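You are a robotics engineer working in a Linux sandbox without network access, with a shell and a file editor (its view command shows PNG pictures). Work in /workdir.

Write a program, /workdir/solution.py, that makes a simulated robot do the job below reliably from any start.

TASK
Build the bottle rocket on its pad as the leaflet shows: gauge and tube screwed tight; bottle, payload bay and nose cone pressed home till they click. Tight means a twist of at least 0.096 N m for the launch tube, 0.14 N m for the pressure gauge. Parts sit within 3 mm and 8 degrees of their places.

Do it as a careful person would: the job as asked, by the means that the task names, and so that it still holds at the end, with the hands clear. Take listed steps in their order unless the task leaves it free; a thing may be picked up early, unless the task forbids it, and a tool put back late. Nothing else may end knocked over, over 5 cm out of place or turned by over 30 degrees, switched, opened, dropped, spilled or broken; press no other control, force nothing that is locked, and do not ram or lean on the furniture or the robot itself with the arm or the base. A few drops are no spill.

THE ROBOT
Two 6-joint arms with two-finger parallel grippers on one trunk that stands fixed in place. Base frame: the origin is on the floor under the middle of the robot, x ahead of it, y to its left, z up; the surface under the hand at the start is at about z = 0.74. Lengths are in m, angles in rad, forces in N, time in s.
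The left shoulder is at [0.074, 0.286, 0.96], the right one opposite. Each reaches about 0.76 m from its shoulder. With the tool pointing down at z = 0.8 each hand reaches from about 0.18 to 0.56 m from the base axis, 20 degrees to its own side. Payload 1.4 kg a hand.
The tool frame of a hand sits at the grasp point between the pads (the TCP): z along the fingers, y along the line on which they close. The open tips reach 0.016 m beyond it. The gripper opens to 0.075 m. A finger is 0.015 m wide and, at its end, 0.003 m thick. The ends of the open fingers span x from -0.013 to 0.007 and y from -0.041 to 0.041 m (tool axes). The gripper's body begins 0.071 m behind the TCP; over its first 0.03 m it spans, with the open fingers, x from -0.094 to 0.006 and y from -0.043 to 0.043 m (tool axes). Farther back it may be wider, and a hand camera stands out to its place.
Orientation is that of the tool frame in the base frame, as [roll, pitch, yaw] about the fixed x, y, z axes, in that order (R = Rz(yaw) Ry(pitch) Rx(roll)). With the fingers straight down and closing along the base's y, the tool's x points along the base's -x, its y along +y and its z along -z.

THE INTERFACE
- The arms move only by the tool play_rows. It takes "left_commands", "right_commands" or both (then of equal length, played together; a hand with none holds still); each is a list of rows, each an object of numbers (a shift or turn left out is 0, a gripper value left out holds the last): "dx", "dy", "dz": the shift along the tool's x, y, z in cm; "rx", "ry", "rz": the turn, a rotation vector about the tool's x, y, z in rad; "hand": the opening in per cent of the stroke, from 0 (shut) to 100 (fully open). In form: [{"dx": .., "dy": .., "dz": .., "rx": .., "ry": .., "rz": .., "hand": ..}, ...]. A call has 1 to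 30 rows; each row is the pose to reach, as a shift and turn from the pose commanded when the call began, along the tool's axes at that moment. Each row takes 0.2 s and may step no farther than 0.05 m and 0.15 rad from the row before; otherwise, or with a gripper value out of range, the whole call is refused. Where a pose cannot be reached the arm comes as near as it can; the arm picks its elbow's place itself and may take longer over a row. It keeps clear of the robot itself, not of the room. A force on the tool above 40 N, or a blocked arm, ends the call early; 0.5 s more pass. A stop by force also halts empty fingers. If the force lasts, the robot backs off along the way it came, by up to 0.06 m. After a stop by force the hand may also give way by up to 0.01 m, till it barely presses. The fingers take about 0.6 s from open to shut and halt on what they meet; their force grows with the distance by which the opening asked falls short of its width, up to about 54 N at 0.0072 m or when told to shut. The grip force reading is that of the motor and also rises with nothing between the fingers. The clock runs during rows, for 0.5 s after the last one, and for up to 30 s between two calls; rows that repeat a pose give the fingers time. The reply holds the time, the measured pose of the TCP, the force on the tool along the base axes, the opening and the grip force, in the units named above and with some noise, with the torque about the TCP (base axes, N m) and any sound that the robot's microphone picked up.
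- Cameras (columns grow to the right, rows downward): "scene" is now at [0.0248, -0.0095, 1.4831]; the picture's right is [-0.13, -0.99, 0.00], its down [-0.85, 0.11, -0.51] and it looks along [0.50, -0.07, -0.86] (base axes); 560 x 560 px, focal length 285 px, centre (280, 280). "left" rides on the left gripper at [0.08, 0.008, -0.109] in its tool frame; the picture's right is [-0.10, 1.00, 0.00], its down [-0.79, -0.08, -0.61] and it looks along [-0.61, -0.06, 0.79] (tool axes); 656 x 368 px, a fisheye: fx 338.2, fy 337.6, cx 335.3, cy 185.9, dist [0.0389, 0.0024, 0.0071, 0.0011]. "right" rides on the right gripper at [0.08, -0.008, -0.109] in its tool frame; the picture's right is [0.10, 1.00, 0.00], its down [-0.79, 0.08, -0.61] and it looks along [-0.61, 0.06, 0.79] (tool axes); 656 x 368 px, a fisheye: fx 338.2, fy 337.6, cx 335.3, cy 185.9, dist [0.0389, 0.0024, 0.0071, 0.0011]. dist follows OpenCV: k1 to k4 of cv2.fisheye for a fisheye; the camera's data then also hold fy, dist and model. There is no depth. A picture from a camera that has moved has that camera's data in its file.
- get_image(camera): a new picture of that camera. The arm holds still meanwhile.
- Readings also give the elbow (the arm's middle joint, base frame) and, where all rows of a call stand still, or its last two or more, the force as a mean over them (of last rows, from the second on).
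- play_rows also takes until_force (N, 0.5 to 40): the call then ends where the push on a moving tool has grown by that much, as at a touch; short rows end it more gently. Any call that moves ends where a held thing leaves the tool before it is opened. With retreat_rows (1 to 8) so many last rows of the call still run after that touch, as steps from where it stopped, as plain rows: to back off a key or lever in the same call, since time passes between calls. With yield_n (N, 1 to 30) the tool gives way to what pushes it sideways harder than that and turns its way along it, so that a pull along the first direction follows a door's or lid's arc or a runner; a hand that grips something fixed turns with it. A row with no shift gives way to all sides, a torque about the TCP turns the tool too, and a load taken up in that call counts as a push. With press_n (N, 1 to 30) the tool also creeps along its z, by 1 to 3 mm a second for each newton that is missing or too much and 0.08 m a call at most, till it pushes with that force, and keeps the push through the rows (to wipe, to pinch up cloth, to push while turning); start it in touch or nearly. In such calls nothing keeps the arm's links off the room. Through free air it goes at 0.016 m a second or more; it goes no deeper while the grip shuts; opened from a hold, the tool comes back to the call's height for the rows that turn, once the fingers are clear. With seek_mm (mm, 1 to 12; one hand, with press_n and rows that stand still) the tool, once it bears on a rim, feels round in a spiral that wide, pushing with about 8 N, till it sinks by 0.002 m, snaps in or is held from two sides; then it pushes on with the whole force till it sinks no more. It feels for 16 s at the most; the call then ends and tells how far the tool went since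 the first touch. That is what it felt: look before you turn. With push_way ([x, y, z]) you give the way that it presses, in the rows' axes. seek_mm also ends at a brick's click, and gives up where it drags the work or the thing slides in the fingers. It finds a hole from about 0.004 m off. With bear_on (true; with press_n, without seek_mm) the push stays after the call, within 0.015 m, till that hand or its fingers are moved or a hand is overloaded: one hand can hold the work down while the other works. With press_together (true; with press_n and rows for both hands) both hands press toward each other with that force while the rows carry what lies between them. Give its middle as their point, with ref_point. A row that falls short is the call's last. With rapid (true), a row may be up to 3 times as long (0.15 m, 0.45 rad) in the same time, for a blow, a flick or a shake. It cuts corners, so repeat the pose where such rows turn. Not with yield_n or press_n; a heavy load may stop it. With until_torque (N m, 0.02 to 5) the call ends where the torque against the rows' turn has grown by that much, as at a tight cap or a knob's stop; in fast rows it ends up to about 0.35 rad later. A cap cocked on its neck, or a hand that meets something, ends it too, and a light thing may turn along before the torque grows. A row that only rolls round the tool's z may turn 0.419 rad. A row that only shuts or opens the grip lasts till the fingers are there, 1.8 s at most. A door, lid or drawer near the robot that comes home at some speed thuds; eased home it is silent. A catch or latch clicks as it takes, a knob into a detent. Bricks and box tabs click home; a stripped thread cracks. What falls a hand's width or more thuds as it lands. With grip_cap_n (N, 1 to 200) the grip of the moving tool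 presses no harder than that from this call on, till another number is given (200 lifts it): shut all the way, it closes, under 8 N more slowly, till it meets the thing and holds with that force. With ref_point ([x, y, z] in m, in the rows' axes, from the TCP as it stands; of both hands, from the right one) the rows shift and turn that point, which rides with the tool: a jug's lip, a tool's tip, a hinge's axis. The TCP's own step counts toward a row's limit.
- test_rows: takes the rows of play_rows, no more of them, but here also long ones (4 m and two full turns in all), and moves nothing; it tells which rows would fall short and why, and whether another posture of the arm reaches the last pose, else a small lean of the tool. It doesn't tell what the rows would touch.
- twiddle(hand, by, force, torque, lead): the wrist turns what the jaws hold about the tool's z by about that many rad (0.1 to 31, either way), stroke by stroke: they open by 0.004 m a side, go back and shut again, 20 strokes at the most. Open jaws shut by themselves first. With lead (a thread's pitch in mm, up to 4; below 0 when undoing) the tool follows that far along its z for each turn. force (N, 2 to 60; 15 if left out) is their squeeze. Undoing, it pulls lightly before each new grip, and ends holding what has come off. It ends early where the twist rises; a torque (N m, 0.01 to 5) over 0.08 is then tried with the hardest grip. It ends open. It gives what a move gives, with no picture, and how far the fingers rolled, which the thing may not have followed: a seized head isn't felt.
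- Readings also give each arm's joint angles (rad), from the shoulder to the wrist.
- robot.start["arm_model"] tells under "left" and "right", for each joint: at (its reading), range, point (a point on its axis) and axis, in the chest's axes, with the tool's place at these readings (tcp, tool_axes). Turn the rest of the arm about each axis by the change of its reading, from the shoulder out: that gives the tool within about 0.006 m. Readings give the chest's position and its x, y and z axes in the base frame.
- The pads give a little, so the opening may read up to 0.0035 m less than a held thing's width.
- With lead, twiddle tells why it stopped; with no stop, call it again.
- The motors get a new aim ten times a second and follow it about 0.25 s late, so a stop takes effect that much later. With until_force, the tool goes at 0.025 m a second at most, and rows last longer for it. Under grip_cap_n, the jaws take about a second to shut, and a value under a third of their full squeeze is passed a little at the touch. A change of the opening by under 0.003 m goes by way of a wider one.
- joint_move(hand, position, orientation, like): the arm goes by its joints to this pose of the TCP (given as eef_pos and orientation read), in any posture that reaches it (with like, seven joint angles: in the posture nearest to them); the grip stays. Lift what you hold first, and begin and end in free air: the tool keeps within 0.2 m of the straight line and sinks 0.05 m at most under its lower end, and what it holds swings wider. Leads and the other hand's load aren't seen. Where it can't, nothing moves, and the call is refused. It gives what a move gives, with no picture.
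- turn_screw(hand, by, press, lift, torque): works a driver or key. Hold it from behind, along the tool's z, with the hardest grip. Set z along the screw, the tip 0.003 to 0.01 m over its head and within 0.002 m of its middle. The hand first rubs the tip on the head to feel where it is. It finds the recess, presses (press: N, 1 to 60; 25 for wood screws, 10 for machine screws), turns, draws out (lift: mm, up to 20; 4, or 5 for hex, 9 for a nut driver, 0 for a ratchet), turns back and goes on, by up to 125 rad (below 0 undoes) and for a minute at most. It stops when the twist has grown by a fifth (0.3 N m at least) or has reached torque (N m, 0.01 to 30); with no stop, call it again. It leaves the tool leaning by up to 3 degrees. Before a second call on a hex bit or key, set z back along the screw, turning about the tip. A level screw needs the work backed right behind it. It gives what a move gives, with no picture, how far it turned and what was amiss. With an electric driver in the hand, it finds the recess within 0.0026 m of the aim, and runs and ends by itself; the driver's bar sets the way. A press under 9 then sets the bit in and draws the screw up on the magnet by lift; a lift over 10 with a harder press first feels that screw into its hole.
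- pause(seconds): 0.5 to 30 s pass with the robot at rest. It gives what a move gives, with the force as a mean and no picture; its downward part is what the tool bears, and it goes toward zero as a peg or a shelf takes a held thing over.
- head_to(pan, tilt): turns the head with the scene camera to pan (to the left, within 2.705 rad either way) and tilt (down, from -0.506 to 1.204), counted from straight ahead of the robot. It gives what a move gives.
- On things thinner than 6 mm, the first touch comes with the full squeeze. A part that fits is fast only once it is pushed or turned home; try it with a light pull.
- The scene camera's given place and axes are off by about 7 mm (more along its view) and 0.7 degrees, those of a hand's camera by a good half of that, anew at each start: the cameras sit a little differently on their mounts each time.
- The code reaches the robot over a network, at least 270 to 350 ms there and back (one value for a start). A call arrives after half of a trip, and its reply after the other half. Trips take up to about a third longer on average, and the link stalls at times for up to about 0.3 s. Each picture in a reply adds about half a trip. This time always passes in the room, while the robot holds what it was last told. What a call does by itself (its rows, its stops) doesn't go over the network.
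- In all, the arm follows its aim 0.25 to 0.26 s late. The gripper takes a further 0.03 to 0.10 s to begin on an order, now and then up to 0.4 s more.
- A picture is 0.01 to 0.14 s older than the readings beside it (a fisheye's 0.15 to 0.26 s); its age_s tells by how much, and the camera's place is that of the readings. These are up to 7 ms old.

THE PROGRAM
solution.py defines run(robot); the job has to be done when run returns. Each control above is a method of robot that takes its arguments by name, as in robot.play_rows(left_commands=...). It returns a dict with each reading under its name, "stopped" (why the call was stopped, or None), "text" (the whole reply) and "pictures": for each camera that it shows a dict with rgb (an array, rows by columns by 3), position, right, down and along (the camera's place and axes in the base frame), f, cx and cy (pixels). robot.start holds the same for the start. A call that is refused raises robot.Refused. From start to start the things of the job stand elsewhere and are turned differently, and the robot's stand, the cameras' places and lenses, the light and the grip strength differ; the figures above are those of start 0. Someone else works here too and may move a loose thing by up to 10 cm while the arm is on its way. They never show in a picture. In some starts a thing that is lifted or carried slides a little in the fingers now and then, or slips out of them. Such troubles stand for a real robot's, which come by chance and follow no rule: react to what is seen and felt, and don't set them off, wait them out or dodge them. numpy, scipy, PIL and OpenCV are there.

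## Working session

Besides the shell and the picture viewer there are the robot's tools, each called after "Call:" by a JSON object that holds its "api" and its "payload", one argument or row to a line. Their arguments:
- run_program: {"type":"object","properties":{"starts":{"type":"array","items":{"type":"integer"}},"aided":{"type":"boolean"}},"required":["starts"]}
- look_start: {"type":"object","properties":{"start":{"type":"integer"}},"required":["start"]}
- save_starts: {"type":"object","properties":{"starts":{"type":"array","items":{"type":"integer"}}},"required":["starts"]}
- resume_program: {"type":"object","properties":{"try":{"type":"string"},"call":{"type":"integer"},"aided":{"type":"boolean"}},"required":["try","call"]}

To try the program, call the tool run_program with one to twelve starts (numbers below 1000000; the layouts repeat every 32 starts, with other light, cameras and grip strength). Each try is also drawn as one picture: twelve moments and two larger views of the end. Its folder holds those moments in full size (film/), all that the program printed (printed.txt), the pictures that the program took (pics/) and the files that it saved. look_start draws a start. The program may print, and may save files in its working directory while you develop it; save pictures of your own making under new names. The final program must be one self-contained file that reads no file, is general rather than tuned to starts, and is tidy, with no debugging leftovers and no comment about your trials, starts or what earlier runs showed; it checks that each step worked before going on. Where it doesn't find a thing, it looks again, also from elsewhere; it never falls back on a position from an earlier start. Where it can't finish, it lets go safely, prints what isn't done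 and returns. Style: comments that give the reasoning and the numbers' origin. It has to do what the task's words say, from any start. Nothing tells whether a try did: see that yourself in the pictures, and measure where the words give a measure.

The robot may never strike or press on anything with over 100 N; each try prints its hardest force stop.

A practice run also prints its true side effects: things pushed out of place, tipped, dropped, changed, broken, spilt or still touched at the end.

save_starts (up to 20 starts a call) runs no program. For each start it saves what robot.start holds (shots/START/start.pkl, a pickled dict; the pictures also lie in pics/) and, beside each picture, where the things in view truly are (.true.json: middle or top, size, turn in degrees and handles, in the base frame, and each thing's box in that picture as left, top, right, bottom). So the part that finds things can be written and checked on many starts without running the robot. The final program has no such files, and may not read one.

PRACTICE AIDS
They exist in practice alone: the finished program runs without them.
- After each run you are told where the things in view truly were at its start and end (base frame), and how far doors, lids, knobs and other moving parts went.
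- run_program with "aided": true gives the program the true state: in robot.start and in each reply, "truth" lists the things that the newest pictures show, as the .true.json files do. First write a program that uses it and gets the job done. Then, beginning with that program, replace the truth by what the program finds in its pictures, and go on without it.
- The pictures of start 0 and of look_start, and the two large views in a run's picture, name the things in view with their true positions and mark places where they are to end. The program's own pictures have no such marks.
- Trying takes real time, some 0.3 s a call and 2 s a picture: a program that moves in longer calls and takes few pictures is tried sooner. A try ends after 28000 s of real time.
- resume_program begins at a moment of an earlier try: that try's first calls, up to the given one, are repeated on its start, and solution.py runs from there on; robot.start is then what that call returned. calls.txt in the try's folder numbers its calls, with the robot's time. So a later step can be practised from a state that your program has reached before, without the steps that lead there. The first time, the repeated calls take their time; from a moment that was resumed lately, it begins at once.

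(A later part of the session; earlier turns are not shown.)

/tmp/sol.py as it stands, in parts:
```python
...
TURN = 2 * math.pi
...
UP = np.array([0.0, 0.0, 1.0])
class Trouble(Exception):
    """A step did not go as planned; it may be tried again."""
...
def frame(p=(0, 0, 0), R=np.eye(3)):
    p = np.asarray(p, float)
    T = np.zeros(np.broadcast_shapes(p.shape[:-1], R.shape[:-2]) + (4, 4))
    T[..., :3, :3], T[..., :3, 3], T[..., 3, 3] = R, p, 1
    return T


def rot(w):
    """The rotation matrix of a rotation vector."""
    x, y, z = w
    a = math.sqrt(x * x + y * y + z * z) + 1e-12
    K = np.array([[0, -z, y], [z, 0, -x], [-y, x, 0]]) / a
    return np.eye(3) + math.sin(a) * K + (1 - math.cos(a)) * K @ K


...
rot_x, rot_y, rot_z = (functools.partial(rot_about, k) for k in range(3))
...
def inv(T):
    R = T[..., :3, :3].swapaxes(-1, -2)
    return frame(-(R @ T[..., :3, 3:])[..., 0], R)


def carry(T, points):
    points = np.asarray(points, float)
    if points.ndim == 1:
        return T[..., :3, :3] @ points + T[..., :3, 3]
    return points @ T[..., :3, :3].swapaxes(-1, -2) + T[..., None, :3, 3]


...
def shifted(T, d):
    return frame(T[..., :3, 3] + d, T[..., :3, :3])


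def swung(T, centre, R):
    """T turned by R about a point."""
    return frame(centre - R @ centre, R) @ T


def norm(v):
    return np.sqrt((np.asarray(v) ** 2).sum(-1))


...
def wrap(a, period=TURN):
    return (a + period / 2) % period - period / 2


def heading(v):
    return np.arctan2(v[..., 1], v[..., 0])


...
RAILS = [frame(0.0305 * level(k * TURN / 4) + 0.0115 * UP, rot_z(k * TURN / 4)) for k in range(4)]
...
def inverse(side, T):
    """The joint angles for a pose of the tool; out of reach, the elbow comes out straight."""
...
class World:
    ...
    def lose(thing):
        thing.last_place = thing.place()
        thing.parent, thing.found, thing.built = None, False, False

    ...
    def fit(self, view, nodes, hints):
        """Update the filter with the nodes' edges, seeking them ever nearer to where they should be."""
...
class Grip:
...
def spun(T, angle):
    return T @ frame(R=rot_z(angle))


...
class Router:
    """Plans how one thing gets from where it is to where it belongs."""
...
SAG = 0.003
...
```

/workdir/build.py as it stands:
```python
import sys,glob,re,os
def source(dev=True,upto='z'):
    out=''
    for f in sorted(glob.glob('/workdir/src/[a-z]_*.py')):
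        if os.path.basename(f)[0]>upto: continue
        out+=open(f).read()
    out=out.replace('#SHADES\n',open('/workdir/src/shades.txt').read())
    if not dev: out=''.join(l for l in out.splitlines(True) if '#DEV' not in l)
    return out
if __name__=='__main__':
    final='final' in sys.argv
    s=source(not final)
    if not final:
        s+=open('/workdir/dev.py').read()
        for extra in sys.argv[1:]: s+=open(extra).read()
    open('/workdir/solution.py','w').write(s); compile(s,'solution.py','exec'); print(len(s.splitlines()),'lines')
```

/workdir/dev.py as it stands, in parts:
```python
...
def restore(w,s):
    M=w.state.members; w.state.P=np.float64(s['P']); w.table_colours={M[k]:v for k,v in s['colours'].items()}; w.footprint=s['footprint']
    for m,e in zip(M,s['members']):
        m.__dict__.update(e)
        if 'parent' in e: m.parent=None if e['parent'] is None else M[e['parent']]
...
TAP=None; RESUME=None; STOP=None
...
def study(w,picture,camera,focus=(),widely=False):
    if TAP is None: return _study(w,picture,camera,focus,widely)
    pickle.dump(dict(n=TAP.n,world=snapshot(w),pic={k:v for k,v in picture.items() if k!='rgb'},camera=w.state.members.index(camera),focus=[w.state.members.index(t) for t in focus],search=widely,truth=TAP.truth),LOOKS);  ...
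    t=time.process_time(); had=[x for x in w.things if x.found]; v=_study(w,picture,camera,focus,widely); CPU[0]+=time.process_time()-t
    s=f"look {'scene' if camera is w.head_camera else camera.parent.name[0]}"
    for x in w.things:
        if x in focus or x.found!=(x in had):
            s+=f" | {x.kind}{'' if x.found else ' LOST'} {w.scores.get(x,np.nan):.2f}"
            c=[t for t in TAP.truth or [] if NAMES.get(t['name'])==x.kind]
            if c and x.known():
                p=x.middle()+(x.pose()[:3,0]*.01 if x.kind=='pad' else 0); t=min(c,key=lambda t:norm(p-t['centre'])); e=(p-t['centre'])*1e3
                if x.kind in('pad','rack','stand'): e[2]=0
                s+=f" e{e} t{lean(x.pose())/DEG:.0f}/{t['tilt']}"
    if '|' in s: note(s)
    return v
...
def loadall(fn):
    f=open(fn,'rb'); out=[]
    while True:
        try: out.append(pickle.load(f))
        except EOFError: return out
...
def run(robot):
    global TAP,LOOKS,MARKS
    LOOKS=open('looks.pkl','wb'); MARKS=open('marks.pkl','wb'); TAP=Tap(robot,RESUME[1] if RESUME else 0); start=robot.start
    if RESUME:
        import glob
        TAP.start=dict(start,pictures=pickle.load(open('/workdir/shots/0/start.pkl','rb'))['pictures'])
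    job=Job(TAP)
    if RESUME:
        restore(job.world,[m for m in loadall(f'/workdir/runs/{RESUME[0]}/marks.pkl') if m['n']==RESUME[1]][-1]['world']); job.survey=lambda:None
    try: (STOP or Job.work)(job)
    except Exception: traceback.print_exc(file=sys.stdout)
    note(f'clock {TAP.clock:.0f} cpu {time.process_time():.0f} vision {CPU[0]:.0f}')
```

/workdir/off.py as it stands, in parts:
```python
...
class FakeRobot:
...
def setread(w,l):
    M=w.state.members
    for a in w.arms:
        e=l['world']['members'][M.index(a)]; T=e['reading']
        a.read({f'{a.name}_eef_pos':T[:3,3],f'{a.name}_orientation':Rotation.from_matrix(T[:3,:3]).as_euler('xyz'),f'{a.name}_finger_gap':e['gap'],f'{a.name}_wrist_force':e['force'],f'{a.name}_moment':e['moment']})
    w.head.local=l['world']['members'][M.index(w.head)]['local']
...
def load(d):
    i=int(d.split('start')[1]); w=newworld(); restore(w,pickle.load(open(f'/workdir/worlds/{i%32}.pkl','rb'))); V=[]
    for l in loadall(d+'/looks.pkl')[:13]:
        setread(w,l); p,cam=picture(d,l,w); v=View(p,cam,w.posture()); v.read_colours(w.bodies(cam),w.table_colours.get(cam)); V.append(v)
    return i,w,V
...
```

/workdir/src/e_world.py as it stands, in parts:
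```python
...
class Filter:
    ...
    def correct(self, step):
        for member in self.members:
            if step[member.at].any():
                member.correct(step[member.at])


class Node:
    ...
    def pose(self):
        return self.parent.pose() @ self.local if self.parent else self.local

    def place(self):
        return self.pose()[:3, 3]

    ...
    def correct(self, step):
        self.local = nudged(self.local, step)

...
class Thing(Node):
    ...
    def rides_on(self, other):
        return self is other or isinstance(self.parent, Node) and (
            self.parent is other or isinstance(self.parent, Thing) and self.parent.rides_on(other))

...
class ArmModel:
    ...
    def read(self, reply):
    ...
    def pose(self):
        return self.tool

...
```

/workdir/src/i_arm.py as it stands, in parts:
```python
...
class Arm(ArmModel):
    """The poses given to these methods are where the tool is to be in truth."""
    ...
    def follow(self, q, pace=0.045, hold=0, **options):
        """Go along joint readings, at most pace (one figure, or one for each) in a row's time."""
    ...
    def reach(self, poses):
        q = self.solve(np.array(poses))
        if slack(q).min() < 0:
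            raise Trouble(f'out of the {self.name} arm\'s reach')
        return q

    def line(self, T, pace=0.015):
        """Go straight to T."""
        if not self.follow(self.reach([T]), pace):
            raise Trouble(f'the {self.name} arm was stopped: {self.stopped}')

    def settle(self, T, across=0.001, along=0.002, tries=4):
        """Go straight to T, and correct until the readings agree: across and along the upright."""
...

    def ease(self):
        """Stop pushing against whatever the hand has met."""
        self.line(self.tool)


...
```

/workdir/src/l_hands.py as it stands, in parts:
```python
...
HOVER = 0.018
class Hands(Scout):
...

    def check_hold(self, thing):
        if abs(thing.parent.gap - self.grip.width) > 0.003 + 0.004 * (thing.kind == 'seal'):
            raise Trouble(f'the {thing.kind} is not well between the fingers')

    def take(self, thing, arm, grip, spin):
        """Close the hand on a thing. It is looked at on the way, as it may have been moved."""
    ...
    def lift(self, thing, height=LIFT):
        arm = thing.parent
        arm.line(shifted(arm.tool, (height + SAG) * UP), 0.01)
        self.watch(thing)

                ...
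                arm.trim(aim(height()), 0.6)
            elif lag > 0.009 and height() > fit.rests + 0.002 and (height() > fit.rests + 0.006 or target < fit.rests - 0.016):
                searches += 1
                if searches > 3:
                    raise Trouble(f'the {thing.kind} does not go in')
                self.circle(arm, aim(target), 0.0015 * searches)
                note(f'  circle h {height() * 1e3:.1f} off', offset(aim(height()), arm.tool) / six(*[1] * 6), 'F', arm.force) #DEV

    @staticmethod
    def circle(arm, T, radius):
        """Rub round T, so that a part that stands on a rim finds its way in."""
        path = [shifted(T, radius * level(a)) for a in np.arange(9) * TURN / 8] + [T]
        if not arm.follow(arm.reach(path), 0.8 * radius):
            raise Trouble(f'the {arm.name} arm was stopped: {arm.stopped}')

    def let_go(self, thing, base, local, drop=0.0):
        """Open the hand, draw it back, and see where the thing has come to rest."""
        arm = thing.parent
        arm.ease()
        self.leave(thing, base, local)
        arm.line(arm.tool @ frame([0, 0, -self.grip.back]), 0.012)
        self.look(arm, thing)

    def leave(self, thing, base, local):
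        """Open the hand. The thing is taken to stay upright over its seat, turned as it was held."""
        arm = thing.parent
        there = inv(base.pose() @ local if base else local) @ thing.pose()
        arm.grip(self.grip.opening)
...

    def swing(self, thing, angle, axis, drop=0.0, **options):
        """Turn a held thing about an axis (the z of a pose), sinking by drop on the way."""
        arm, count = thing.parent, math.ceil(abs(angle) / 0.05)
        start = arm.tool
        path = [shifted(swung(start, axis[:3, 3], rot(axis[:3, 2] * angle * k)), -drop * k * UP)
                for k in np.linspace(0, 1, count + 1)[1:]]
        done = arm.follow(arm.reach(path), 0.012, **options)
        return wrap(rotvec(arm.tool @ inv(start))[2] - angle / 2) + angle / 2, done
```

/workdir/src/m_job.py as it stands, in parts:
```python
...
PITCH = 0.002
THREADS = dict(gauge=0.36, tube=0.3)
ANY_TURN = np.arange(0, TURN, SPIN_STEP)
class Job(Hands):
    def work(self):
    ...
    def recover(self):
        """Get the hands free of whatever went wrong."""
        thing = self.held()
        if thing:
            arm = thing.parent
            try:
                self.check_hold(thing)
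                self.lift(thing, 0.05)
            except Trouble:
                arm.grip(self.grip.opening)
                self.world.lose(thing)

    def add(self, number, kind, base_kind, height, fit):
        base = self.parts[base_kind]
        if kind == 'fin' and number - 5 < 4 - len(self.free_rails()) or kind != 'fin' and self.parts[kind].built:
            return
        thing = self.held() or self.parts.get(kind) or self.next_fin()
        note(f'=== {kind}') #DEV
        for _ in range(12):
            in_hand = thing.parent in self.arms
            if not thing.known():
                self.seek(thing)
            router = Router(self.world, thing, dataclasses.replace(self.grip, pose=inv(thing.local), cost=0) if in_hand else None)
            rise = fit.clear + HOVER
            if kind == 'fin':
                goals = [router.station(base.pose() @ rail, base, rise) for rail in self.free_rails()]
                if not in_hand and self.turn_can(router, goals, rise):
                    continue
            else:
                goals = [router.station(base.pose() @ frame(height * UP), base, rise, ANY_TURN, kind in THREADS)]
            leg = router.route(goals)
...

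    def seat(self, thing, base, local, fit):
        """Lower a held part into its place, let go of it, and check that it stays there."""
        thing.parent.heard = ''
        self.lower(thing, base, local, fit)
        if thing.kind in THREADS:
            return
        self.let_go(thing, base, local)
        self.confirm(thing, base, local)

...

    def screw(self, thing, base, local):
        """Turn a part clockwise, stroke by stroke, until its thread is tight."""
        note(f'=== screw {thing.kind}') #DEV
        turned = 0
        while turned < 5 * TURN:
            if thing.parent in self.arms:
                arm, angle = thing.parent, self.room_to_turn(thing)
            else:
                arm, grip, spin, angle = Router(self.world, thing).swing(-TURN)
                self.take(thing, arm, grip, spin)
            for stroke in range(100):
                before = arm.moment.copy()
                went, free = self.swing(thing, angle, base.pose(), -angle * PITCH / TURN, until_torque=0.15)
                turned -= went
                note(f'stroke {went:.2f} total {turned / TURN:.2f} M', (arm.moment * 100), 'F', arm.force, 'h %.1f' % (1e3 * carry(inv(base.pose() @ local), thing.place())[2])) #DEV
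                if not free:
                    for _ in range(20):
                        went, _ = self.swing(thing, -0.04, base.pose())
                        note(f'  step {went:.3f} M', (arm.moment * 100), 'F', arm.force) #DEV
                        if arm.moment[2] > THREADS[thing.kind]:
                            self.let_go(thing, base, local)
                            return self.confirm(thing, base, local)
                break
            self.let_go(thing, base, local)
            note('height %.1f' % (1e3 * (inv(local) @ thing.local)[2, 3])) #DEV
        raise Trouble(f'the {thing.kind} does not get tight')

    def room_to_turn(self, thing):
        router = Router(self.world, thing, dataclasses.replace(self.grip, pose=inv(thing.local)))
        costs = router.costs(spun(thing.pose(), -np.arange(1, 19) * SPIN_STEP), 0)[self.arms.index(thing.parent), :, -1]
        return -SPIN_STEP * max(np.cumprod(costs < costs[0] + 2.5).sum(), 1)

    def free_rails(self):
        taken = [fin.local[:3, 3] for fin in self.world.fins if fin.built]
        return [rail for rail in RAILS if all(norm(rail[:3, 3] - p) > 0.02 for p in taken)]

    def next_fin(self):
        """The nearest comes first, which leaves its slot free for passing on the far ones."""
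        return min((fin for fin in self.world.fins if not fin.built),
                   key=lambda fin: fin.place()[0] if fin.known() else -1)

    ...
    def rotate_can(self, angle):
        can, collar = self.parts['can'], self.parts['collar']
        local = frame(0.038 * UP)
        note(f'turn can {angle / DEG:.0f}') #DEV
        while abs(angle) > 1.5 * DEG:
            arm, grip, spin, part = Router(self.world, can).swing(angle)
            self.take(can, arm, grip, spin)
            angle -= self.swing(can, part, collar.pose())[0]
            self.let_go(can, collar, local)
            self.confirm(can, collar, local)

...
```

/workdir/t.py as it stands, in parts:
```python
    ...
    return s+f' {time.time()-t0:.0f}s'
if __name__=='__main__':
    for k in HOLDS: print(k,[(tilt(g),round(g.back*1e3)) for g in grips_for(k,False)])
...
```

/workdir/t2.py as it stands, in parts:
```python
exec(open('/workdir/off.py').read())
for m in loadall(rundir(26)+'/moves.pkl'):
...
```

```bash
cd /workdir && python3 - <<'EOF'
s=open('src/e_world.py').read()
s=s.replace('''        return self is other or isinstance(self.parent, Node) and (
            self.parent is other or isinstance(self.parent, Thing) and self.parent.rides_on(other))''','''        return other in (self, self.parent) or isinstance(self.parent, Thing) and self.parent.rides_on(other)''')
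open('src/e_world.py','w').write(s)

s=open('src/l_hands.py').read()
i=s.index('    def swing(self, thing')
s=s[:i]+'''    @staticmethod
    def arc(arm, start, axis, angle, sink=0.0):
        """The joint readings that swing the tool from start about the z of axis, sinking on the way."""
        shares = np.linspace(0, 1, math.ceil(abs(angle) / 0.05) + 1)[1:]
        return arm.reach([shifted(swung(start, axis[:3, 3], rot(axis[:3, 2] * angle * k)), -sink * k * UP)
                          for k in shares])

    @staticmethod
    def turned(start, end, about):
        """The turn about the upright from one pose to another; it is taken to be near about."""
        return wrap(heading((end @ inv(start))[:3, 0]) - about) + about
'''
open('src/l_hands.py','w').write(s)

s=open('src/m_job.py').read()
i=s.index('    def screw('); j=s.index('    def room_to_turn')
s=s[:i]+'''    def screw(self, thing, base, local):
        """Turn a part clockwise, stroke by stroke, until two strokes running find it tight."""
        note(f'=== screw {thing.kind}') #DEV
        if thing.parent in self.arms:
            self.stroke(thing, base, self.room_to_turn(thing))
            self.let_go(thing, base, local)
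        arm, grip, spin, angle = Router(self.world, thing).swing(-TURN)
        self.take(thing, arm, grip, spin)
        total, was_tight = 0, False
        while True:
            went, tight = self.stroke(thing, base, angle)
            total -= went
            note(f'total {total / TURN:.2f}') #DEV
            self.leave(thing, base, local)
            if tight and was_tight and went > -0.2:
                break
            if total > 6 * TURN:
                self.draw_back(arm, thing)
                raise Trouble(f'the {thing.kind} does not get tight')
            was_tight = tight
            arm.follow(self.arc(arm, thing.pose() @ grip.pose, thing.pose(), -went), 0.02)
            self.look(arm, thing)
            note('height %.1f' % (1e3 * (inv(local) @ thing.local)[2, 3])) #DEV
            arm.settle(spun(thing.pose(), -went) @ grip.pose)
            self.shut(thing, arm, grip, -went)
        self.draw_back(arm, thing)
        self.confirm(thing, base, local)

    def stroke(self, thing, base, angle):
        """Turn a held part by up to angle. Returns how far it went, and whether it is tight."""
        arm, axis = thing.parent, base.pose()
        start = shifted(arm.tool, -0.003 * UP)
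        free = arm.follow(self.arc(arm, start, axis, angle, -angle / TURN * PITCH), 0.012, until_torque=0.15)
        went = self.turned(start, arm.tool, angle / 2)
        note(f'stroke {went:.2f} of {angle:.2f} M', (arm.moment * 100), 'F', arm.force, 'lag %.0f' % (arm.roll_lag() * 1e3)) #DEV
        if free:
            return went, False
        arm.lead[3:] = 0
        aim, upright = went, -arm.tool[2, 2]
        while aim > angle - 0.1:
            aim -= 0.04 if arm.roll_lag() < 0.015 else 0.02
            arm.line(shifted(swung(start, axis[:3, 3], rot_z(aim)), aim / TURN * PITCH * UP))
            went = self.turned(start, arm.tool, angle / 2)
            note(f'  step {aim:.3f} {went:.3f} M', (arm.moment * 100), 'F', arm.force, 'lag %.0f' % (arm.roll_lag() * 1e3)) #DEV
            if arm.roll_lag() > 0.01 + 0.09 * THREADS[thing.kind] * upright:
                return went, True
        return went, False

'''+s[j:]
s=s.replace('''            angle -= self.swing(can, part, collar.pose())[0]
''','''            start = arm.tool
            arm.follow(self.arc(arm, start, collar.pose(), part), 0.012)
            arm.settle(swung(start, collar.place(), rot_z(part)))
            angle -= self.turned(start, arm.tool, part)
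''')
s=s.replace('''            try:
                self.check_hold(thing)
                self.lift(thing, 0.05)
            except Trouble:
                arm.grip(self.grip.opening)
                self.world.lose(thing)
''','''            if self.holds(thing):
                arm.ease()
            else:
                arm.grip(self.grip.opening)
                self.world.lose(thing)
''')
s=s.replace('''            router = Router(self.world, thing, dataclasses''','''            if in_hand:
                self.unseat(thing, base, height, fit)
            router = Router(self.world, thing, dataclasses''')
s=s.replace('''    def seat(self, thing''','''    def unseat(self, thing, base, height, fit):
        """Lift a held part clear, if it is still on its base from an attempt that failed."""
        seats = RAILS if thing.kind == 'fin' else [frame(height * UP)]
        for seat in seats:
            *aside, up = carry(inv(base.pose() @ seat), thing.place())
            if norm(aside) < 0.025 and -0.01 < up < fit.clear + 0.01:
                self.lift(thing, fit.clear + HOVER - up)

    def seat(self, thing''')
s=s.replace('THREADS = dict(gauge=0.36, tube=0.3)','THREADS = dict(gauge=0.4, tube=0.33)')
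open('src/m_job.py','w').write(s)

s=open('src/l_hands.py').read()
s=s.replace('''    def check_hold(self, thing):
        if abs(thing.parent.gap - self.grip.width) > 0.003 + 0.004 * (thing.kind == 'seal'):
''','''    def holds(self, thing):
        return abs(thing.parent.gap - self.grip.width) < dict(seal=0.009, fin=0.002).get(thing.kind, 0.003)

    def check_hold(self, thing):
        if not self.holds(thing):
''')
s=s.replace('''        self.leave(thing, base, local)
        arm.line(arm.tool @ frame([0, 0, -self.grip.back]), 0.012)
''','''        self.leave(thing, base, local)
        self.draw_back(arm, thing)

    def draw_back(self, arm, thing):
        arm.line(arm.tool @ frame([0, 0, -self.grip.back]), 0.012)
''').replace("local, drop=0.0):","local):")
s=s.replace("raise Trouble(f'the {thing.kind} is not well between the fingers')","raise Trouble(f'the {thing.kind} is not well between the fingers'\n                          + f' {thing.parent.gap:.4f}' #DEV\n                          )")
open('src/l_hands.py','w').write(s)
s=open('src/i_arm.py').read()
s=s.replace('''    def ease(self):''','''    def roll_lag(self):
        """By how much the last joint trails its command, clockwise."""
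        return (inverse(self.side, self.command) - self.q)[5]

    def ease(self):''')
open('src/i_arm.py','w').write(s)
s=open('dev.py').read()
s=s.replace("search=widely,truth=TAP.truth)","search=widely,truth=TAP.truth,grip=JOB.grip and JOB.grip.__dict__)").replace("global TAP,LOOKS,MARKS","global TAP,LOOKS,MARKS,JOB").replace("    job=Job(TAP)\n","    JOB=job=Job(TAP)\n")
s=s.replace('''        restore(job.world,[m for m in loadall(f'/workdir/runs/{RESUME[0]}/marks.pkl') if m['n']==RESUME[1]][-1]['world']); job.survey=lambda:None''','''        m=[m for m in loadall(f'/workdir/runs/{RESUME[0]}/marks.pkl') if m['n']==RESUME[1]][-1]; restore(job.world,m['world']); job.survey=lambda:None; job.grip=m['grip'] and Grip(**m['grip'])''')
open('dev.py','w').write(s)
EOF
cat > ks.py <<'EOF'
# kinematic dry run of the job's logic on surveyed worlds
exec(open('/workdir/off.py').read())
LOG=[]
def note(*a): LOG.append(' '.join(map(str,a)))
def mark(j): pass
def one(i):
    LOG.clear(); j=Job(FakeRobot()); w=j.world; restore(w,pickle.load(open(f'/workdir/worlds/{i}.pkl','rb'))); st=dict(calls=0,rows=0,looks=0,turn={})
    for a in w.arms: a.correct(0); a.command=a.reading
    def play(a,commands,**o):
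        a.parked=False; st['calls']+=1; st['rows']+=len(commands); T=commands[-1]; a.command=T
        a.read({f'{a.name}_eef_pos':T[:3,3]-SAG*UP,f'{a.name}_orientation':Rotation.from_matrix(T[:3,:3]).as_euler('xyz'),f'{a.name}_finger_gap':a.opening or st['width'],f'{a.name}_wrist_force':np.zeros(3),f'{a.name}_moment':np.zeros(3)})
        a.heard='snap'; return True
    Arm.play=play
    def shut(t,a,g,s): st['width']=g.width; Hands.shut(j,t,a,g,s)
    def look(*a,**k): st['looks']+=1
    def stroke(t,b,angle):
        went,_=Job.stroke(j,t,b,angle); st['turn'][t]=st['turn'].get(t,0)-went; st[t.kind]=st.get(t.kind,0)+1
        return (went,False) if st['turn'][t]<dict(gauge=19,tube=13)[t.kind] else (0,True)
    def confirm(t,b,l,*a,**k): t.local=spun(l,heading((inv(l)@t.local)[:3,0])); t.built=True
    j.shut=shut; j.look=look; j.survey=lambda:None; j.stroke=stroke; j.confirm=confirm; t0=time.time(); end='ok'
    try: j.work()
    except Exception as e:
        import traceback; end=repr(e) if isinstance(e,Trouble) else traceback.format_exc()
    L=[l for l in LOG if l.startswith(('TROUBLE','turn can','===','leg') if V else ('TROUBLE','turn can')) or l.startswith('leg') and 'goal' not in l]
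    L=[l for k,l in enumerate(L) if l not in L[max(k-1,0):k] or l.startswith('turn')]
    st.pop('turn'); st.pop('width')
    return f'{i} {end} {st} {time.time()-t0:.0f}s | '+'; '.join(L).replace('turn can','tc')
V='-v' in sys.argv
if __name__=='__main__':
    from multiprocessing import Pool
    ids=[int(a) for a in sys.argv[1:] if a!='-v'] or sorted(int(f[:-4]) for f in os.listdir('worlds'))
    with Pool(2) as P:
        for s in P.imap(one,ids): print(s[:900],flush=True)
EOF
export OMP_NUM_THREADS=1 OPENBLAS_NUM_THREADS=1; time python3 ks.py
```

```text
1 Traceback (most recent call last):
  File "/workdir/ks.py", line 21, in one
    try: j.work()
         ~~~~~~^^
  File "/tmp/sol.py", line 1963, in work
    self.persist(self.screw, self.parts[step[0]], self.parts[step[1]], frame(step[2] * UP))
    ~~~~~~~~~~~~^^^^^^^^^^^^^^^^^^^^^^^^^^^^^^^^^^^^^^^^^^^^^^^^^^^^^^^^^^^^^^^^^^^^^^^^^^^
  File "/tmp/sol.py", line 1972, in persist
    return task(*arguments)
  File "/tmp/sol.py", line 2070, in screw
    arm.follow(self.arc(arm, thing.pose() @ grip.pose, thing.pose(), -went), 0.02)
               ~~~~~~~~^^^^^^^^^^^^^^^^^^^^^^^^^^^^^^^^^^^^^^^^^^^^^^^^^^^^
  File "/tmp/sol.py", line 1925, in arc
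    return arm.reach([shifted(swung(start, axis[:3, 3], rot(axis[:3, 2] * angle * k)), -sink * k * UP)
           ~~~~~~~~~^^^^^^^^^^^^^^^^^^^^^^^^^^^^^^^^^^^^^^^^^^^^^^^^^^^^^^^^^^^^^^^^^^^^^^^^^^^^^^^^^^
                      for k in shares])
  
5 Traceback (most recent call last):
  File "/workdir/ks.py", line 21, in one
    try: j.work()
         ~~~~~~^^
  File "/tmp/sol.py", line 1963, in work
    self.persist(self.screw, self.parts[step[0]], self.parts[step[1]], frame(step[2] * UP))
    ~~~~~~~~~~~~^^^^^^^^^^^^^^^^^^^^^^^^^^^^^^^^^^^^^^^^^^^^^^^^^^^^^^^^^^^^^^^^^^^^^^^^^^^
  File "/tmp/sol.py", line 1972, in persist
    return task(*arguments)
  File "/tmp/sol.py", line 2070, in screw
    arm.follow(self.arc(arm, thing.pose() @ grip.pose, thing.pose(), -went), 0.02)
               ~~~~~~~~^^^^^^^^^^^^^^^^^^^^^^^^^^^^^^^^^^^^^^^^^^^^^^^^^^^^
  File "/tmp/sol.py", line 1925, in arc
    return arm.reach([shifted(swung(start, axis[:3, 3], rot(axis[:3, 2] * angle * k)), -sink * k * UP)
           ~~~~~~~~~^^^^^^^^^^^^^^^^^^^^^^^^^^^^^^^^^^^^^^^^^^^^^^^^^^^^^^^^^^^^^^^^^^^^^^^^^^^^^^^^^^
                      for k in shares])
  
9 Traceback (most recent call last):
  File "/workdir/ks.py", line 21, in one
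    try: j.work()
         ~~~~~~^^
  File "/tmp/sol.py", line 1963, in work
    self.persist(self.screw, self.parts[step[0]], self.parts[step[1]], frame(step[2] * UP))
    ~~~~~~~~~~~~^^^^^^^^^^^^^^^^^^^^^^^^^^^^^^^^^^^^^^^^^^^^^^^^^^^^^^^^^^^^^^^^^^^^^^^^^^^
  File "/tmp/sol.py", line 1972, in persist
    return task(*arguments)
  File "/tmp/sol.py", line 2070, in screw
    arm.follow(self.arc(arm, thing.pose() @ grip.pose, thing.pose(), -went), 0.02)
               ~~~~~~~~^^^^^^^^^^^^^^^^^^^^^^^^^^^^^^^^^^^^^^^^^^^^^^^^^^^^
  File "/tmp/sol.py", line 1925, in arc
    return arm.reach([shifted(swung(start, axis[:3, 3], rot(axis[:3, 2] * angle * k)), -sink * k * UP)
           ~~~~~~~~~^^^^^^^^^^^^^^^^^^^^^^^^^^^^^^^^^^^^^^^^^^^^^^^^^^^^^^^^^^^^^^^^^^^^^^^^^^^^^^^^^^
                      for k in shares])
  
11 Traceback (most recent call last):
  File "/workdir/ks.py", line 21, in one
    try: j.work()
         ~~~~~~^^
  File "/tmp/sol.py", line 1963, in work
    self.persist(self.screw, self.parts[step[0]], self.parts[step[1]], frame(step[2] * UP))
    ~~~~~~~~~~~~^^^^^^^^^^^^^^^^^^^^^^^^^^^^^^^^^^^^^^^^^^^^^^^^^^^^^^^^^^^^^^^^^^^^^^^^^^^
  File "/tmp/sol.py", line 1972, in persist
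    return task(*arguments)
  File "/tmp/sol.py", line 2070, in screw
    arm.follow(self.arc(arm, thing.pose() @ grip.pose, thing.pose(), -went), 0.02)
               ~~~~~~~~^^^^^^^^^^^^^^^^^^^^^^^^^^^^^^^^^^^^^^^^^^^^^^^^^^^^
  File "/tmp/sol.py", line 1925, in arc
    return arm.reach([shifted(swung(start, axis[:3, 3], rot(axis[:3, 2] * angle * k)), -sink * k * UP)
           ~~~~~~~~~^^^^^^^^^^^^^^^^^^^^^^^^^^^^^^^^^^^^^^^^^^^^^^^^^^^^^^^^^^^^^^^^^^^^^^^^^^^^^^^^^^
                      for k in shares])
 
14 Traceback (most recent call last):
  File "/workdir/ks.py", line 21, in one
    try: j.work()
         ~~~~~~^^
  File "/tmp/sol.py", line 1963, in work
    self.persist(self.screw, self.parts[step[0]], self.parts[step[1]], frame(step[2] * UP))
    ~~~~~~~~~~~~^^^^^^^^^^^^^^^^^^^^^^^^^^^^^^^^^^^^^^^^^^^^^^^^^^^^^^^^^^^^^^^^^^^^^^^^^^^
  File "/tmp/sol.py", line 1972, in persist
    return task(*arguments)
  File "/tmp/sol.py", line 2070, in screw
    arm.follow(self.arc(arm, thing.pose() @ grip.pose, thing.pose(), -went), 0.02)
               ~~~~~~~~^^^^^^^^^^^^^^^^^^^^^^^^^^^^^^^^^^^^^^^^^^^^^^^^^^^^
  File "/tmp/sol.py", line 1925, in arc
    return arm.reach([shifted(swung(start, axis[:3, 3], rot(axis[:3, 2] * angle * k)), -sink * k * UP)
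           ~~~~~~~~~^^^^^^^^^^^^^^^^^^^^^^^^^^^^^^^^^^^^^^^^^^^^^^^^^^^^^^^^^^^^^^^^^^^^^^^^^^^^^^^^^^
                      for k in shares])
 
17 Traceback (most recent call last):
  File "/workdir/ks.py", line 21, in one
    try: j.work()
         ~~~~~~^^
  File "/tmp/sol.py", line 1963, in work
    self.persist(self.screw, self.parts[step[0]], self.parts[step[1]], frame(step[2] * UP))
    ~~~~~~~~~~~~^^^^^^^^^^^^^^^^^^^^^^^^^^^^^^^^^^^^^^^^^^^^^^^^^^^^^^^^^^^^^^^^^^^^^^^^^^^
  File "/tmp/sol.py", line 1972, in persist
    return task(*arguments)
  File "/tmp/sol.py", line 2070, in screw
    arm.follow(self.arc(arm, thing.pose() @ grip.pose, thing.pose(), -went), 0.02)
               ~~~~~~~~^^^^^^^^^^^^^^^^^^^^^^^^^^^^^^^^^^^^^^^^^^^^^^^^^^^^
  File "/tmp/sol.py", line 1925, in arc
    return arm.reach([shifted(swung(start, axis[:3, 3], rot(axis[:3, 2] * angle * k)), -sink * k * UP)
           ~~~~~~~~~^^^^^^^^^^^^^^^^^^^^^^^^^^^^^^^^^^^^^^^^^^^^^^^^^^^^^^^^^^^^^^^^^^^^^^^^^^^^^^^^^^
                      for k in shares])
 
22 Traceback (most recent call last):
  File "/workdir/ks.py", line 21, in one
    try: j.work()
         ~~~~~~^^
  File "/tmp/sol.py", line 1963, in work
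    self.persist(self.screw, self.parts[step[0]], self.parts[step[1]], frame(step[2] * UP))
    ~~~~~~~~~~~~^^^^^^^^^^^^^^^^^^^^^^^^^^^^^^^^^^^^^^^^^^^^^^^^^^^^^^^^^^^^^^^^^^^^^^^^^^^
  File "/tmp/sol.py", line 1972, in persist
    return task(*arguments)
  File "/tmp/sol.py", line 2070, in screw
    arm.follow(self.arc(arm, thing.pose() @ grip.pose, thing.pose(), -went), 0.02)
               ~~~~~~~~^^^^^^^^^^^^^^^^^^^^^^^^^^^^^^^^^^^^^^^^^^^^^^^^^^^^
  File "/tmp/sol.py", line 1925, in arc
    return arm.reach([shifted(swung(start, axis[:3, 3], rot(axis[:3, 2] * angle * k)), -sink * k * UP)
           ~~~~~~~~~^^^^^^^^^^^^^^^^^^^^^^^^^^^^^^^^^^^^^^^^^^^^^^^^^^^^^^^^^^^^^^^^^^^^^^^^^^^^^^^^^^
                      for k in shares])
 multiprocessing.pool.RemoteTraceback: 
"""
Traceback (most recent call last):
  File "/workdir/ks.py", line 26, in one
    st.pop('turn'); st.pop('width')
                    ~~~~~~^^^^^^^^^
KeyError: 'width'
"""

The above exception was the direct cause of the following exception:

Traceback (most recent call last):
  File "/workdir/ks.py", line 33, in <module>
    for s in P.imap(one,ids): print(s[:900],flush=True)
             ~~~~~~^^^^^^^^^
KeyError: 'width'

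real	0m12.479s
user	0m18.317s
sys	0m0.241s
```

```bash
cd /workdir && sed -i 's/shares = np.linspace(0, 1, math.ceil(abs(angle) \/ 0.05) + 1)\[1:\]/shares = np.linspace(0, 1, int(abs(angle) \/ 0.05) + 2)[1:]/' src/l_hands.py && python3 - <<'EOF'
s=open('/workdir/ks.py').read()
s=s.replace("traceback.format_exc()","traceback.format_exc()[-330:]").replace("st.pop('width')","st.pop('width',0)")
s=s.replace("""        went,_=Job.stroke(j,t,b,angle); st['turn'][t]=st['turn'].get(t,0)-went; st[t.kind]=st.get(t.kind,0)+1
        return (went,False) if st['turn'][t]<dict(gauge=19,tube=13)[t.kind] else (0,True)""","""        if st['turn'].get(t,0)>dict(gauge=19,tube=13)[t.kind]: return 0,True
        went,_=Job.stroke(j,t,b,angle); st['turn'][t]=st['turn'].get(t,0)-went; st[t.kind]=st.get(t.kind,0)+1; return went,False""")
open('/workdir/ks.py','w').write(s)
EOF
export OMP_NUM_THREADS=1 OPENBLAS_NUM_THREADS=1; time python3 ks.py
```

```text
1 Trouble('no way to bring the chute to its place') {'calls': 353, 'rows': 1839, 'looks': 93, 'gauge': 7, 'tube': 5} 23s | tc 90; TROUBLE no way to bring the chute to its place
5 Trouble('no way to bring the collar to its place') {'calls': 167, 'rows': 1052, 'looks': 42, 'gauge': 13, 'tube': 5} 9s | TROUBLE no way to bring the collar to its place
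9 ok {'calls': 566, 'rows': 2360, 'looks': 143, 'gauge': 28, 'tube': 7} 9s | tc -90; tc -90; tc -90
11 Trouble('no way to bring the bay to its place') {'calls': 342, 'rows': 1819, 'looks': 87, 'gauge': 9, 'tube': 6} 14s | tc -130; tc -90; TROUBLE no way to bring the bay to its place
14 ok {'calls': 438, 'rows': 1989, 'looks': 119, 'gauge': 7, 'tube': 7} 12s | tc 110; tc 90; leg 6.5 right tilt 40 [38.  8. 74.]; leg 5.8 right tilt 40 [ 50.87 -30.93  74.6 ]
17 Trouble('no way to bring the seal to its place') {'calls': 119, 'rows': 941, 'looks': 31, 'gauge': 7, 'tube': 6} 7s | TROUBLE no way to bring the seal to its place
22 ok {'calls': 410, 'rows': 2007, 'looks': 110, 'gauge': 7, 'tube': 5} 16s | leg 7.1 right tilt 10 [ 46. -16.  74.]; leg 5.2 right tilt 10 [ 46. -16.  74.]; tc 70
23 Trouble('no way to bring the gauge to its place') {'calls': 0, 'rows': 0, 'looks': 0} 9s | TROUBLE no way to bring the gauge to its place
24 ok {'calls': 407, 'rows': 2089, 'looks': 108, 'gauge': 7, 'tube': 5} 11s | tc -100; tc -90
28 ok {'calls': 379, 'rows': 1951, 'looks': 102, 'gauge': 7, 'tube': 5} 13s | 
real	1m3.811s
user	2m0.523s
sys	0m0.622s
```

```bash
cd /workdir && python3 build.py
```

```text
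2228 lines
```

Call:
{"api": "run_program", "payload": {
  "starts": [4,9],
  "aided": true
}}

```text
start 4: the program ran to its end; ended at 354 s after 180 calls; force stops 0; side effects: none; picture: runs/027_start4/film.png
truly, at the start (base frame, m): launch pad middle [0.406, 0.054, 0.761], turned -93.0 degrees; neck seal middle [0.559, -0.006, 0.744], turned 157.0 degrees; release collar middle [0.281, -0.129, 0.763], turned 116.0 degrees; fin can middle [0.268, 0.211, 0.771], turned -78.0 degrees; rocket fin middle [0.381, -0.229, 0.778], turned -58.0 degrees; rocket fin middle [0.417, -0.207, 0.778], turned -58.0 degrees; rocket fin middle [0.453, -0.185, 0.778], turned -58.0 degrees; rocket fin middle [0.488, -0.163, 0.778], turned -58.0 degrees; ballast weight middle [0.247, -0.224, 0.749], turned -4.0 degrees; rolled parachute middle [0.366, -0.31, 0.757], turned -109.0 degrees; launch tube middle [0.546, 0.273, 0.793], turned -130.0 degrees; rocket bottle middle [0.406, 0.398, 0.809], turned 91.0 degrees; payload bay middle [0.578, -0.201, 0.756], turned -76.0 degrees; nose cone middle [0.355, -0.403, 0.786], turned 166.0 degrees; pressure gauge middle [0.319, 0.326, 0.754], turned 107.0 degrees; fin holder middle [0.433, -0.194, 0.747], turned -58.0 degrees
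truly, at the end (base frame, m): launch pad middle [0.406, 0.054, 0.761], turned -94.0 degrees; neck seal middle [0.559, -0.006, 0.744], turned 157.0 degrees; release collar middle [0.281, -0.129, 0.763], turned 116.0 degrees; fin can middle [0.268, 0.211, 0.771], turned -78.0 degrees; rocket fin middle [0.381, -0.229, 0.778], turned -58.0 degrees; rocket fin middle [0.417, -0.207, 0.778], turned -58.0 degrees; rocket fin middle [0.453, -0.185, 0.778], turned -58.0 degrees; rocket fin middle [0.488, -0.163, 0.778], turned -58.0 degrees; ballast weight middle [0.247, -0.224, 0.749], turned -4.0 degrees; rolled parachute middle [0.366, -0.31, 0.757], turned -109.0 degrees; launch tube middle [0.409, 0.091, 0.818], turned 87.0 degrees; rocket bottle middle [0.406, 0.398, 0.809], turned 91.0 degrees; payload bay middle [0.578, -0.201, 0.756], turned -76.0 degrees; nose cone middle [0.355, -0.403, 0.786], turned 166.0 degrees; pressure gauge middle [0.367, -0.016, 0.776], turned 116.0 degrees; bottle holder middle [0.578, 0.311, 0.751], turned -130.0 degrees
38
[140]   step -0.094 -0.056 M [ 10. -11.  23.] F [-2.1 -2.4  0.7] lag 38
[141]   step -0.114 -0.075 M [ 0.  1. 33.] F [-1.8 -1.9 -1.3] lag 38
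[142]   step -0.134 -0.082 M [-2. 11. 27.] F [ 3.3  1.7 -0.3] lag 48
[142] total 2.60
[145] look r | gauge 0.69 e[-5.4 -0.9  0.8] t0/0
[145] confirm gauge [ 0.2 -0.   0.4] lean 0.4
[145] mark
[145] === tube
[145] leg 3.1 left tilt 10 goal
[148] look l | tube 0.90 e[-5.6  1.8  0.6] t0/0
[153] look l | tube 0.92 e[-5.6  1.8  0.6] t0/0
[160] look l | tube 0.88 e[-5.4  2.2 -0.7] t1/1
[160] leg 3.1 left tilt 10 goal
[162] look l | socket 0.59 | tube 0.80 e[-4.9  0.5 -1.3] t1/0
[168] look l | socket 0.58 | tube 0.75 e[-4.2  0.6 -1.1] t0/1
[171] lower tube off [-0.4 -0.1 -0.  -0.  -0.  -0.1] h 20.5
[172]   t 16.5 h 16.9 off [ 0.5 -0.6 -0.   0.1  0.  -0.1] F [-0.4  0.1  1.1]
[173]   t 12.5 h 14.1 off [ 0.5 -0.6 -0.   0.  -0.1 -0.1] F [0.9 0.2 1.2]
[174]   t 8.5 h 10.8 off [ 0.3 -0.1 -0.   0.  -0.1 -0.1] F [0.  0.2 0.5]
[175]   t -1.2 h 4.5 off [ 1.4  0.3 -0.   0.1 -0.5  0. ] F [ 0.1 -0.8  5.2]
[175] mark
[175] === screw tube
[176] stroke -2.61 of -2.62 M [-10.  -4.   7.] F [-1.7  1.3  1.2] lag 4
[180] look l | tube 0.54 e[-218.8  235.8  -68.2] t91/0
[180] TROUBLE no way to turn the tube
[180] === screw tube
[180] TROUBLE no way to turn the tube
[180] === screw tube
[180] TROUBLE no way to turn the tube
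[180] === screw tube
[180] TROUBLE no way to turn the tube
[180] === screw tube
[180] TROUBLE no way to turn the tube
[180] === screw tube
[180] TROUBLE no way to turn the tube
[180] === screw tube
[180] TROUBLE no way to turn the tube
[180] === screw tube
[180] TROUBLE no way to turn the tube
Traceback (most recent call last):
  File "solution.py", line 2226, in run
    try: (STOP or Job.work)(job)
         ~~~~~~~~~~~~~~~~~~^^^^^
  File "solution.py", line 1963, in work
    self.persist(self.screw, self.parts[step[0]], self.parts[step[1]], frame(step[2] * UP))
    ~~~~~~~~~~~~^^^^^^^^^^^^^^^^^^^^^^^^^^^^^^^^^^^^^^^^^^^^^^^^^^^^^^^^^^^^^^^^^^^^^^^^^^^
  File "solution.py", line 1977, in persist
    raise last
  File "solution.py", line 1972, in persist
    return task(*arguments)
  File "solution.py", line 2056, in screw
    arm, grip, spin, angle = Router(self.world, thing).swing(-TURN)
                             ~~~~~~~~~~~~~~~~~~~~~~~~~~~~~~~^^^^^^^
  File "solution.py", line 1662, in swing
    raise Trouble(f'no way to turn the {thing.kind}')
<run_path>.Trouble: no way to turn the tube
[180] clock 353 cpu 22 vision 7

start 9: the program ran to its end; ended at 1680 s after 1295 calls; force stops 0; side effects: br pad is still touched; br seal is still touched; picture: runs/027_start9/film.png
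truly, at the start (base frame, m): launch pad middle [0.563, 0.011, 0.761], turned 11.0 degrees; neck seal middle [0.383, 0.072, 0.744], turned -26.0 degrees; release collar middle [0.518, 0.206, 0.763], turned 52.0 degrees; fin can middle [0.41, 0.257, 0.771], turned -174.0 degrees; rocket fin middle [0.379, -0.229, 0.778], turned -101.0 degrees; rocket fin middle [0.42, -0.238, 0.778], turned -101.0 degrees; rocket fin middle [0.461, -0.246, 0.778], turned -101.0 degrees; rocket fin middle [0.503, -0.254, 0.778], turned -101.0 degrees; ballast weight middle [0.572, -0.404, 0.749], turned -3.0 degrees; rolled parachute middle [0.573, -0.272, 0.757], turned -68.0 degrees; launch tube middle [0.656, 0.234, 0.793], turned -112.0 degrees; rocket bottle middle [0.509, 0.347, 0.809], turned -3.0 degrees; payload bay middle [0.485, -0.386, 0.756], turned 160.0 degrees; nose cone middle [0.581, -0.19, 0.786], turned 89.0 degrees; pressure gauge middle [0.42, 0.15, 0.754], turned -94.0 degrees; fin holder middle [0.441, -0.239, 0.747], turned -101.0 degrees
truly, at the end (base frame, m): launch pad middle [0.562, 0.012, 0.761], turned 10.0 degrees; neck seal middle [0.514, -0.003, 0.798], turned -46.0 degrees; release collar middle [0.518, 0.206, 0.763], turned 52.0 degrees; fin can middle [0.41, 0.257, 0.771], turned -174.0 degrees; rocket fin middle [0.379, -0.229, 0.778], turned -101.0 degrees; rocket fin middle [0.42, -0.238, 0.778], turned -101.0 degrees; rocket fin middle [0.461, -0.246, 0.778], turned -101.0 degrees; rocket fin middle [0.503, -0.254, 0.778], turned -101.0 degrees; rolled parachute middle [0.573, -0.272, 0.757], turned -68.0 degrees; launch tube middle [0.525, 0.006, 0.814], turned -100.0 degrees; rocket bottle middle [0.509, 0.347, 0.809], turned -3.0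 degrees; nose cone middle [0.581, -0.19, 0.786], turned 89.0 degrees; pressure gauge middle [0.639, -0.01, 0.776], turned -171.0 degrees; fin holder middle [0.441, -0.239, 0.747], turned -101.0 degrees; bottle holder middle [0.674, 0.28, 0.751], turned -112.0 degrees; leaflet middle [0.839, -0.259, 0.873], turned -90.0 degrees
.6 -0.2  0.8 -1.1  0.1] F [-0.5 -1.   5.6]
[1266] TROUBLE the seal does not go in
[1267] === seal
[1269] look r | seal 0.35 e[23.  16.   5.1] t1/89
[1269] leg 4.8 right tilt 36 goal
[1271] look r | seal 0.36 e[23.1 16.   5.8] t0/88 | tube 0.50 e[5.7 3.5 0.1] t0/0
[1276] look r | seal 0.33 e[23.6 15.9  5.6] t1/88 | tube 0.50 e[5.7 3.4 0.1] t0/0
[1278] lower seal off [ 0.3  0.3 -0.   0.1 -0.1  0.2] h 83.9
[1279]   t 79.9 h 80.6 off [ 0.7 -0.2 -0.   0.1 -0.1  0.2] F [2.2 1.8 1.2]
[1280]   t 75.9 h 74.2 off [-0.6  0.8  0.1 -0.3  0.3  0.2] F [-0.1 -0.7  0.2]
[1281]   t 71.9 h 71.3 off [-0.4  0.3  0.  -0.1  0.1  0.1] F [2.7 1.2 1.1]
[1282]   t 61.9 h 60.6 off [ 0.5 -0.2  0.   0.1  0.1 -0.1] F [-5.9 -3.9  1.4]
[1283]   t 51.9 h 52.3 off [ 0.4  0.4 -0.   0.2 -0.1 -0.1] F [-0.1  0.9  1. ]
[1284]   t 41.9 h 42.1 off [ 0.4  0.2 -0.   0.2 -0.1 -0.1] F [2.8 3.1 0.6]
[1285]   t 31.9 h 31.9 off [-0.4 -0.2 -0.  -0.1 -0.2 -0.1] F [1.9 1.1 0.5]
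[1286]   t 21.9 h 21.8 off [-0.6  0.   0.  -0.   0.1  0. ] F [-0.1  0.1  0.8]
[1287]   t 11.9 h 17.9 off [ 2.5  1.1 -0.1  0.3 -0.5 -0.1] F [0.6 0.5 2.4]
[1288]   t 5.9 h 18.2 off [ 4.1  3.3 -0.2  0.7 -1.  -0.1] F [-1.2 -0.8  2.6]
[1289]   circle h 18.0 off [ 4.5  5.  -0.3  0.9 -1.2  0.1] F [-1.5 -1.3  4.6]
[1290]   t 5.9 h 18.1 off [ 5.   4.2 -0.3  0.9 -1.2 -0.1] F [-2.  -1.4  3.7]
[1291]   circle h 18.3 off [ 4.9  4.7 -0.3  1.  -1.1  0.1] F [-0.7 -0.5  5.1]
[1292]   t 5.9 h 18.1 off [ 4.9  4.6 -0.3  1.  -1.1  0.1] F [-0.8 -2.3  4.6]
[1293]   circle h 18.3 off [ 4.9  4.9 -0.3  1.1 -1.   0.1] F [ 0.5 -0.2  5.2]
[1294]   t 5.9 h 18.1 off [ 4.8  4.9 -0.3  1.1 -1.   0.1] F [-1.3 -0.7  4.8]
[1294] TROUBLE the seal does not go in
Traceback (most recent call last):
  File "solution.py", line 2226, in run
    try: (STOP or Job.work)(job)
         ~~~~~~~~~~~~~~~~~~^^^^^
  File "solution.py", line 1960, in work
    self.persist(self.add, number, *step)
    ~~~~~~~~~~~~^^^^^^^^^^^^^^^^^^^^^^^^^
  File "solution.py", line 1977, in persist
    raise last
  File "solution.py", line 1972, in persist
    return task(*arguments)
  File "solution.py", line 2021, in add
    return self.seat(thing, base, local, fit)
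           ~~~~~~~~~^^^^^^^^^^^^^^^^^^^^^^^^^
  File "solution.py", line 2036, in seat
    self.lower(thing, base, local, fit)
    ~~~~~~~~~~^^^^^^^^^^^^^^^^^^^^^^^^^
  File "solution.py", line 1887, in lower
    raise Trouble(f'the {thing.kind} does not go in')
<run_path>.Trouble: the seal does not go in
[1295] clock 1680 cpu 33 vision 15
```

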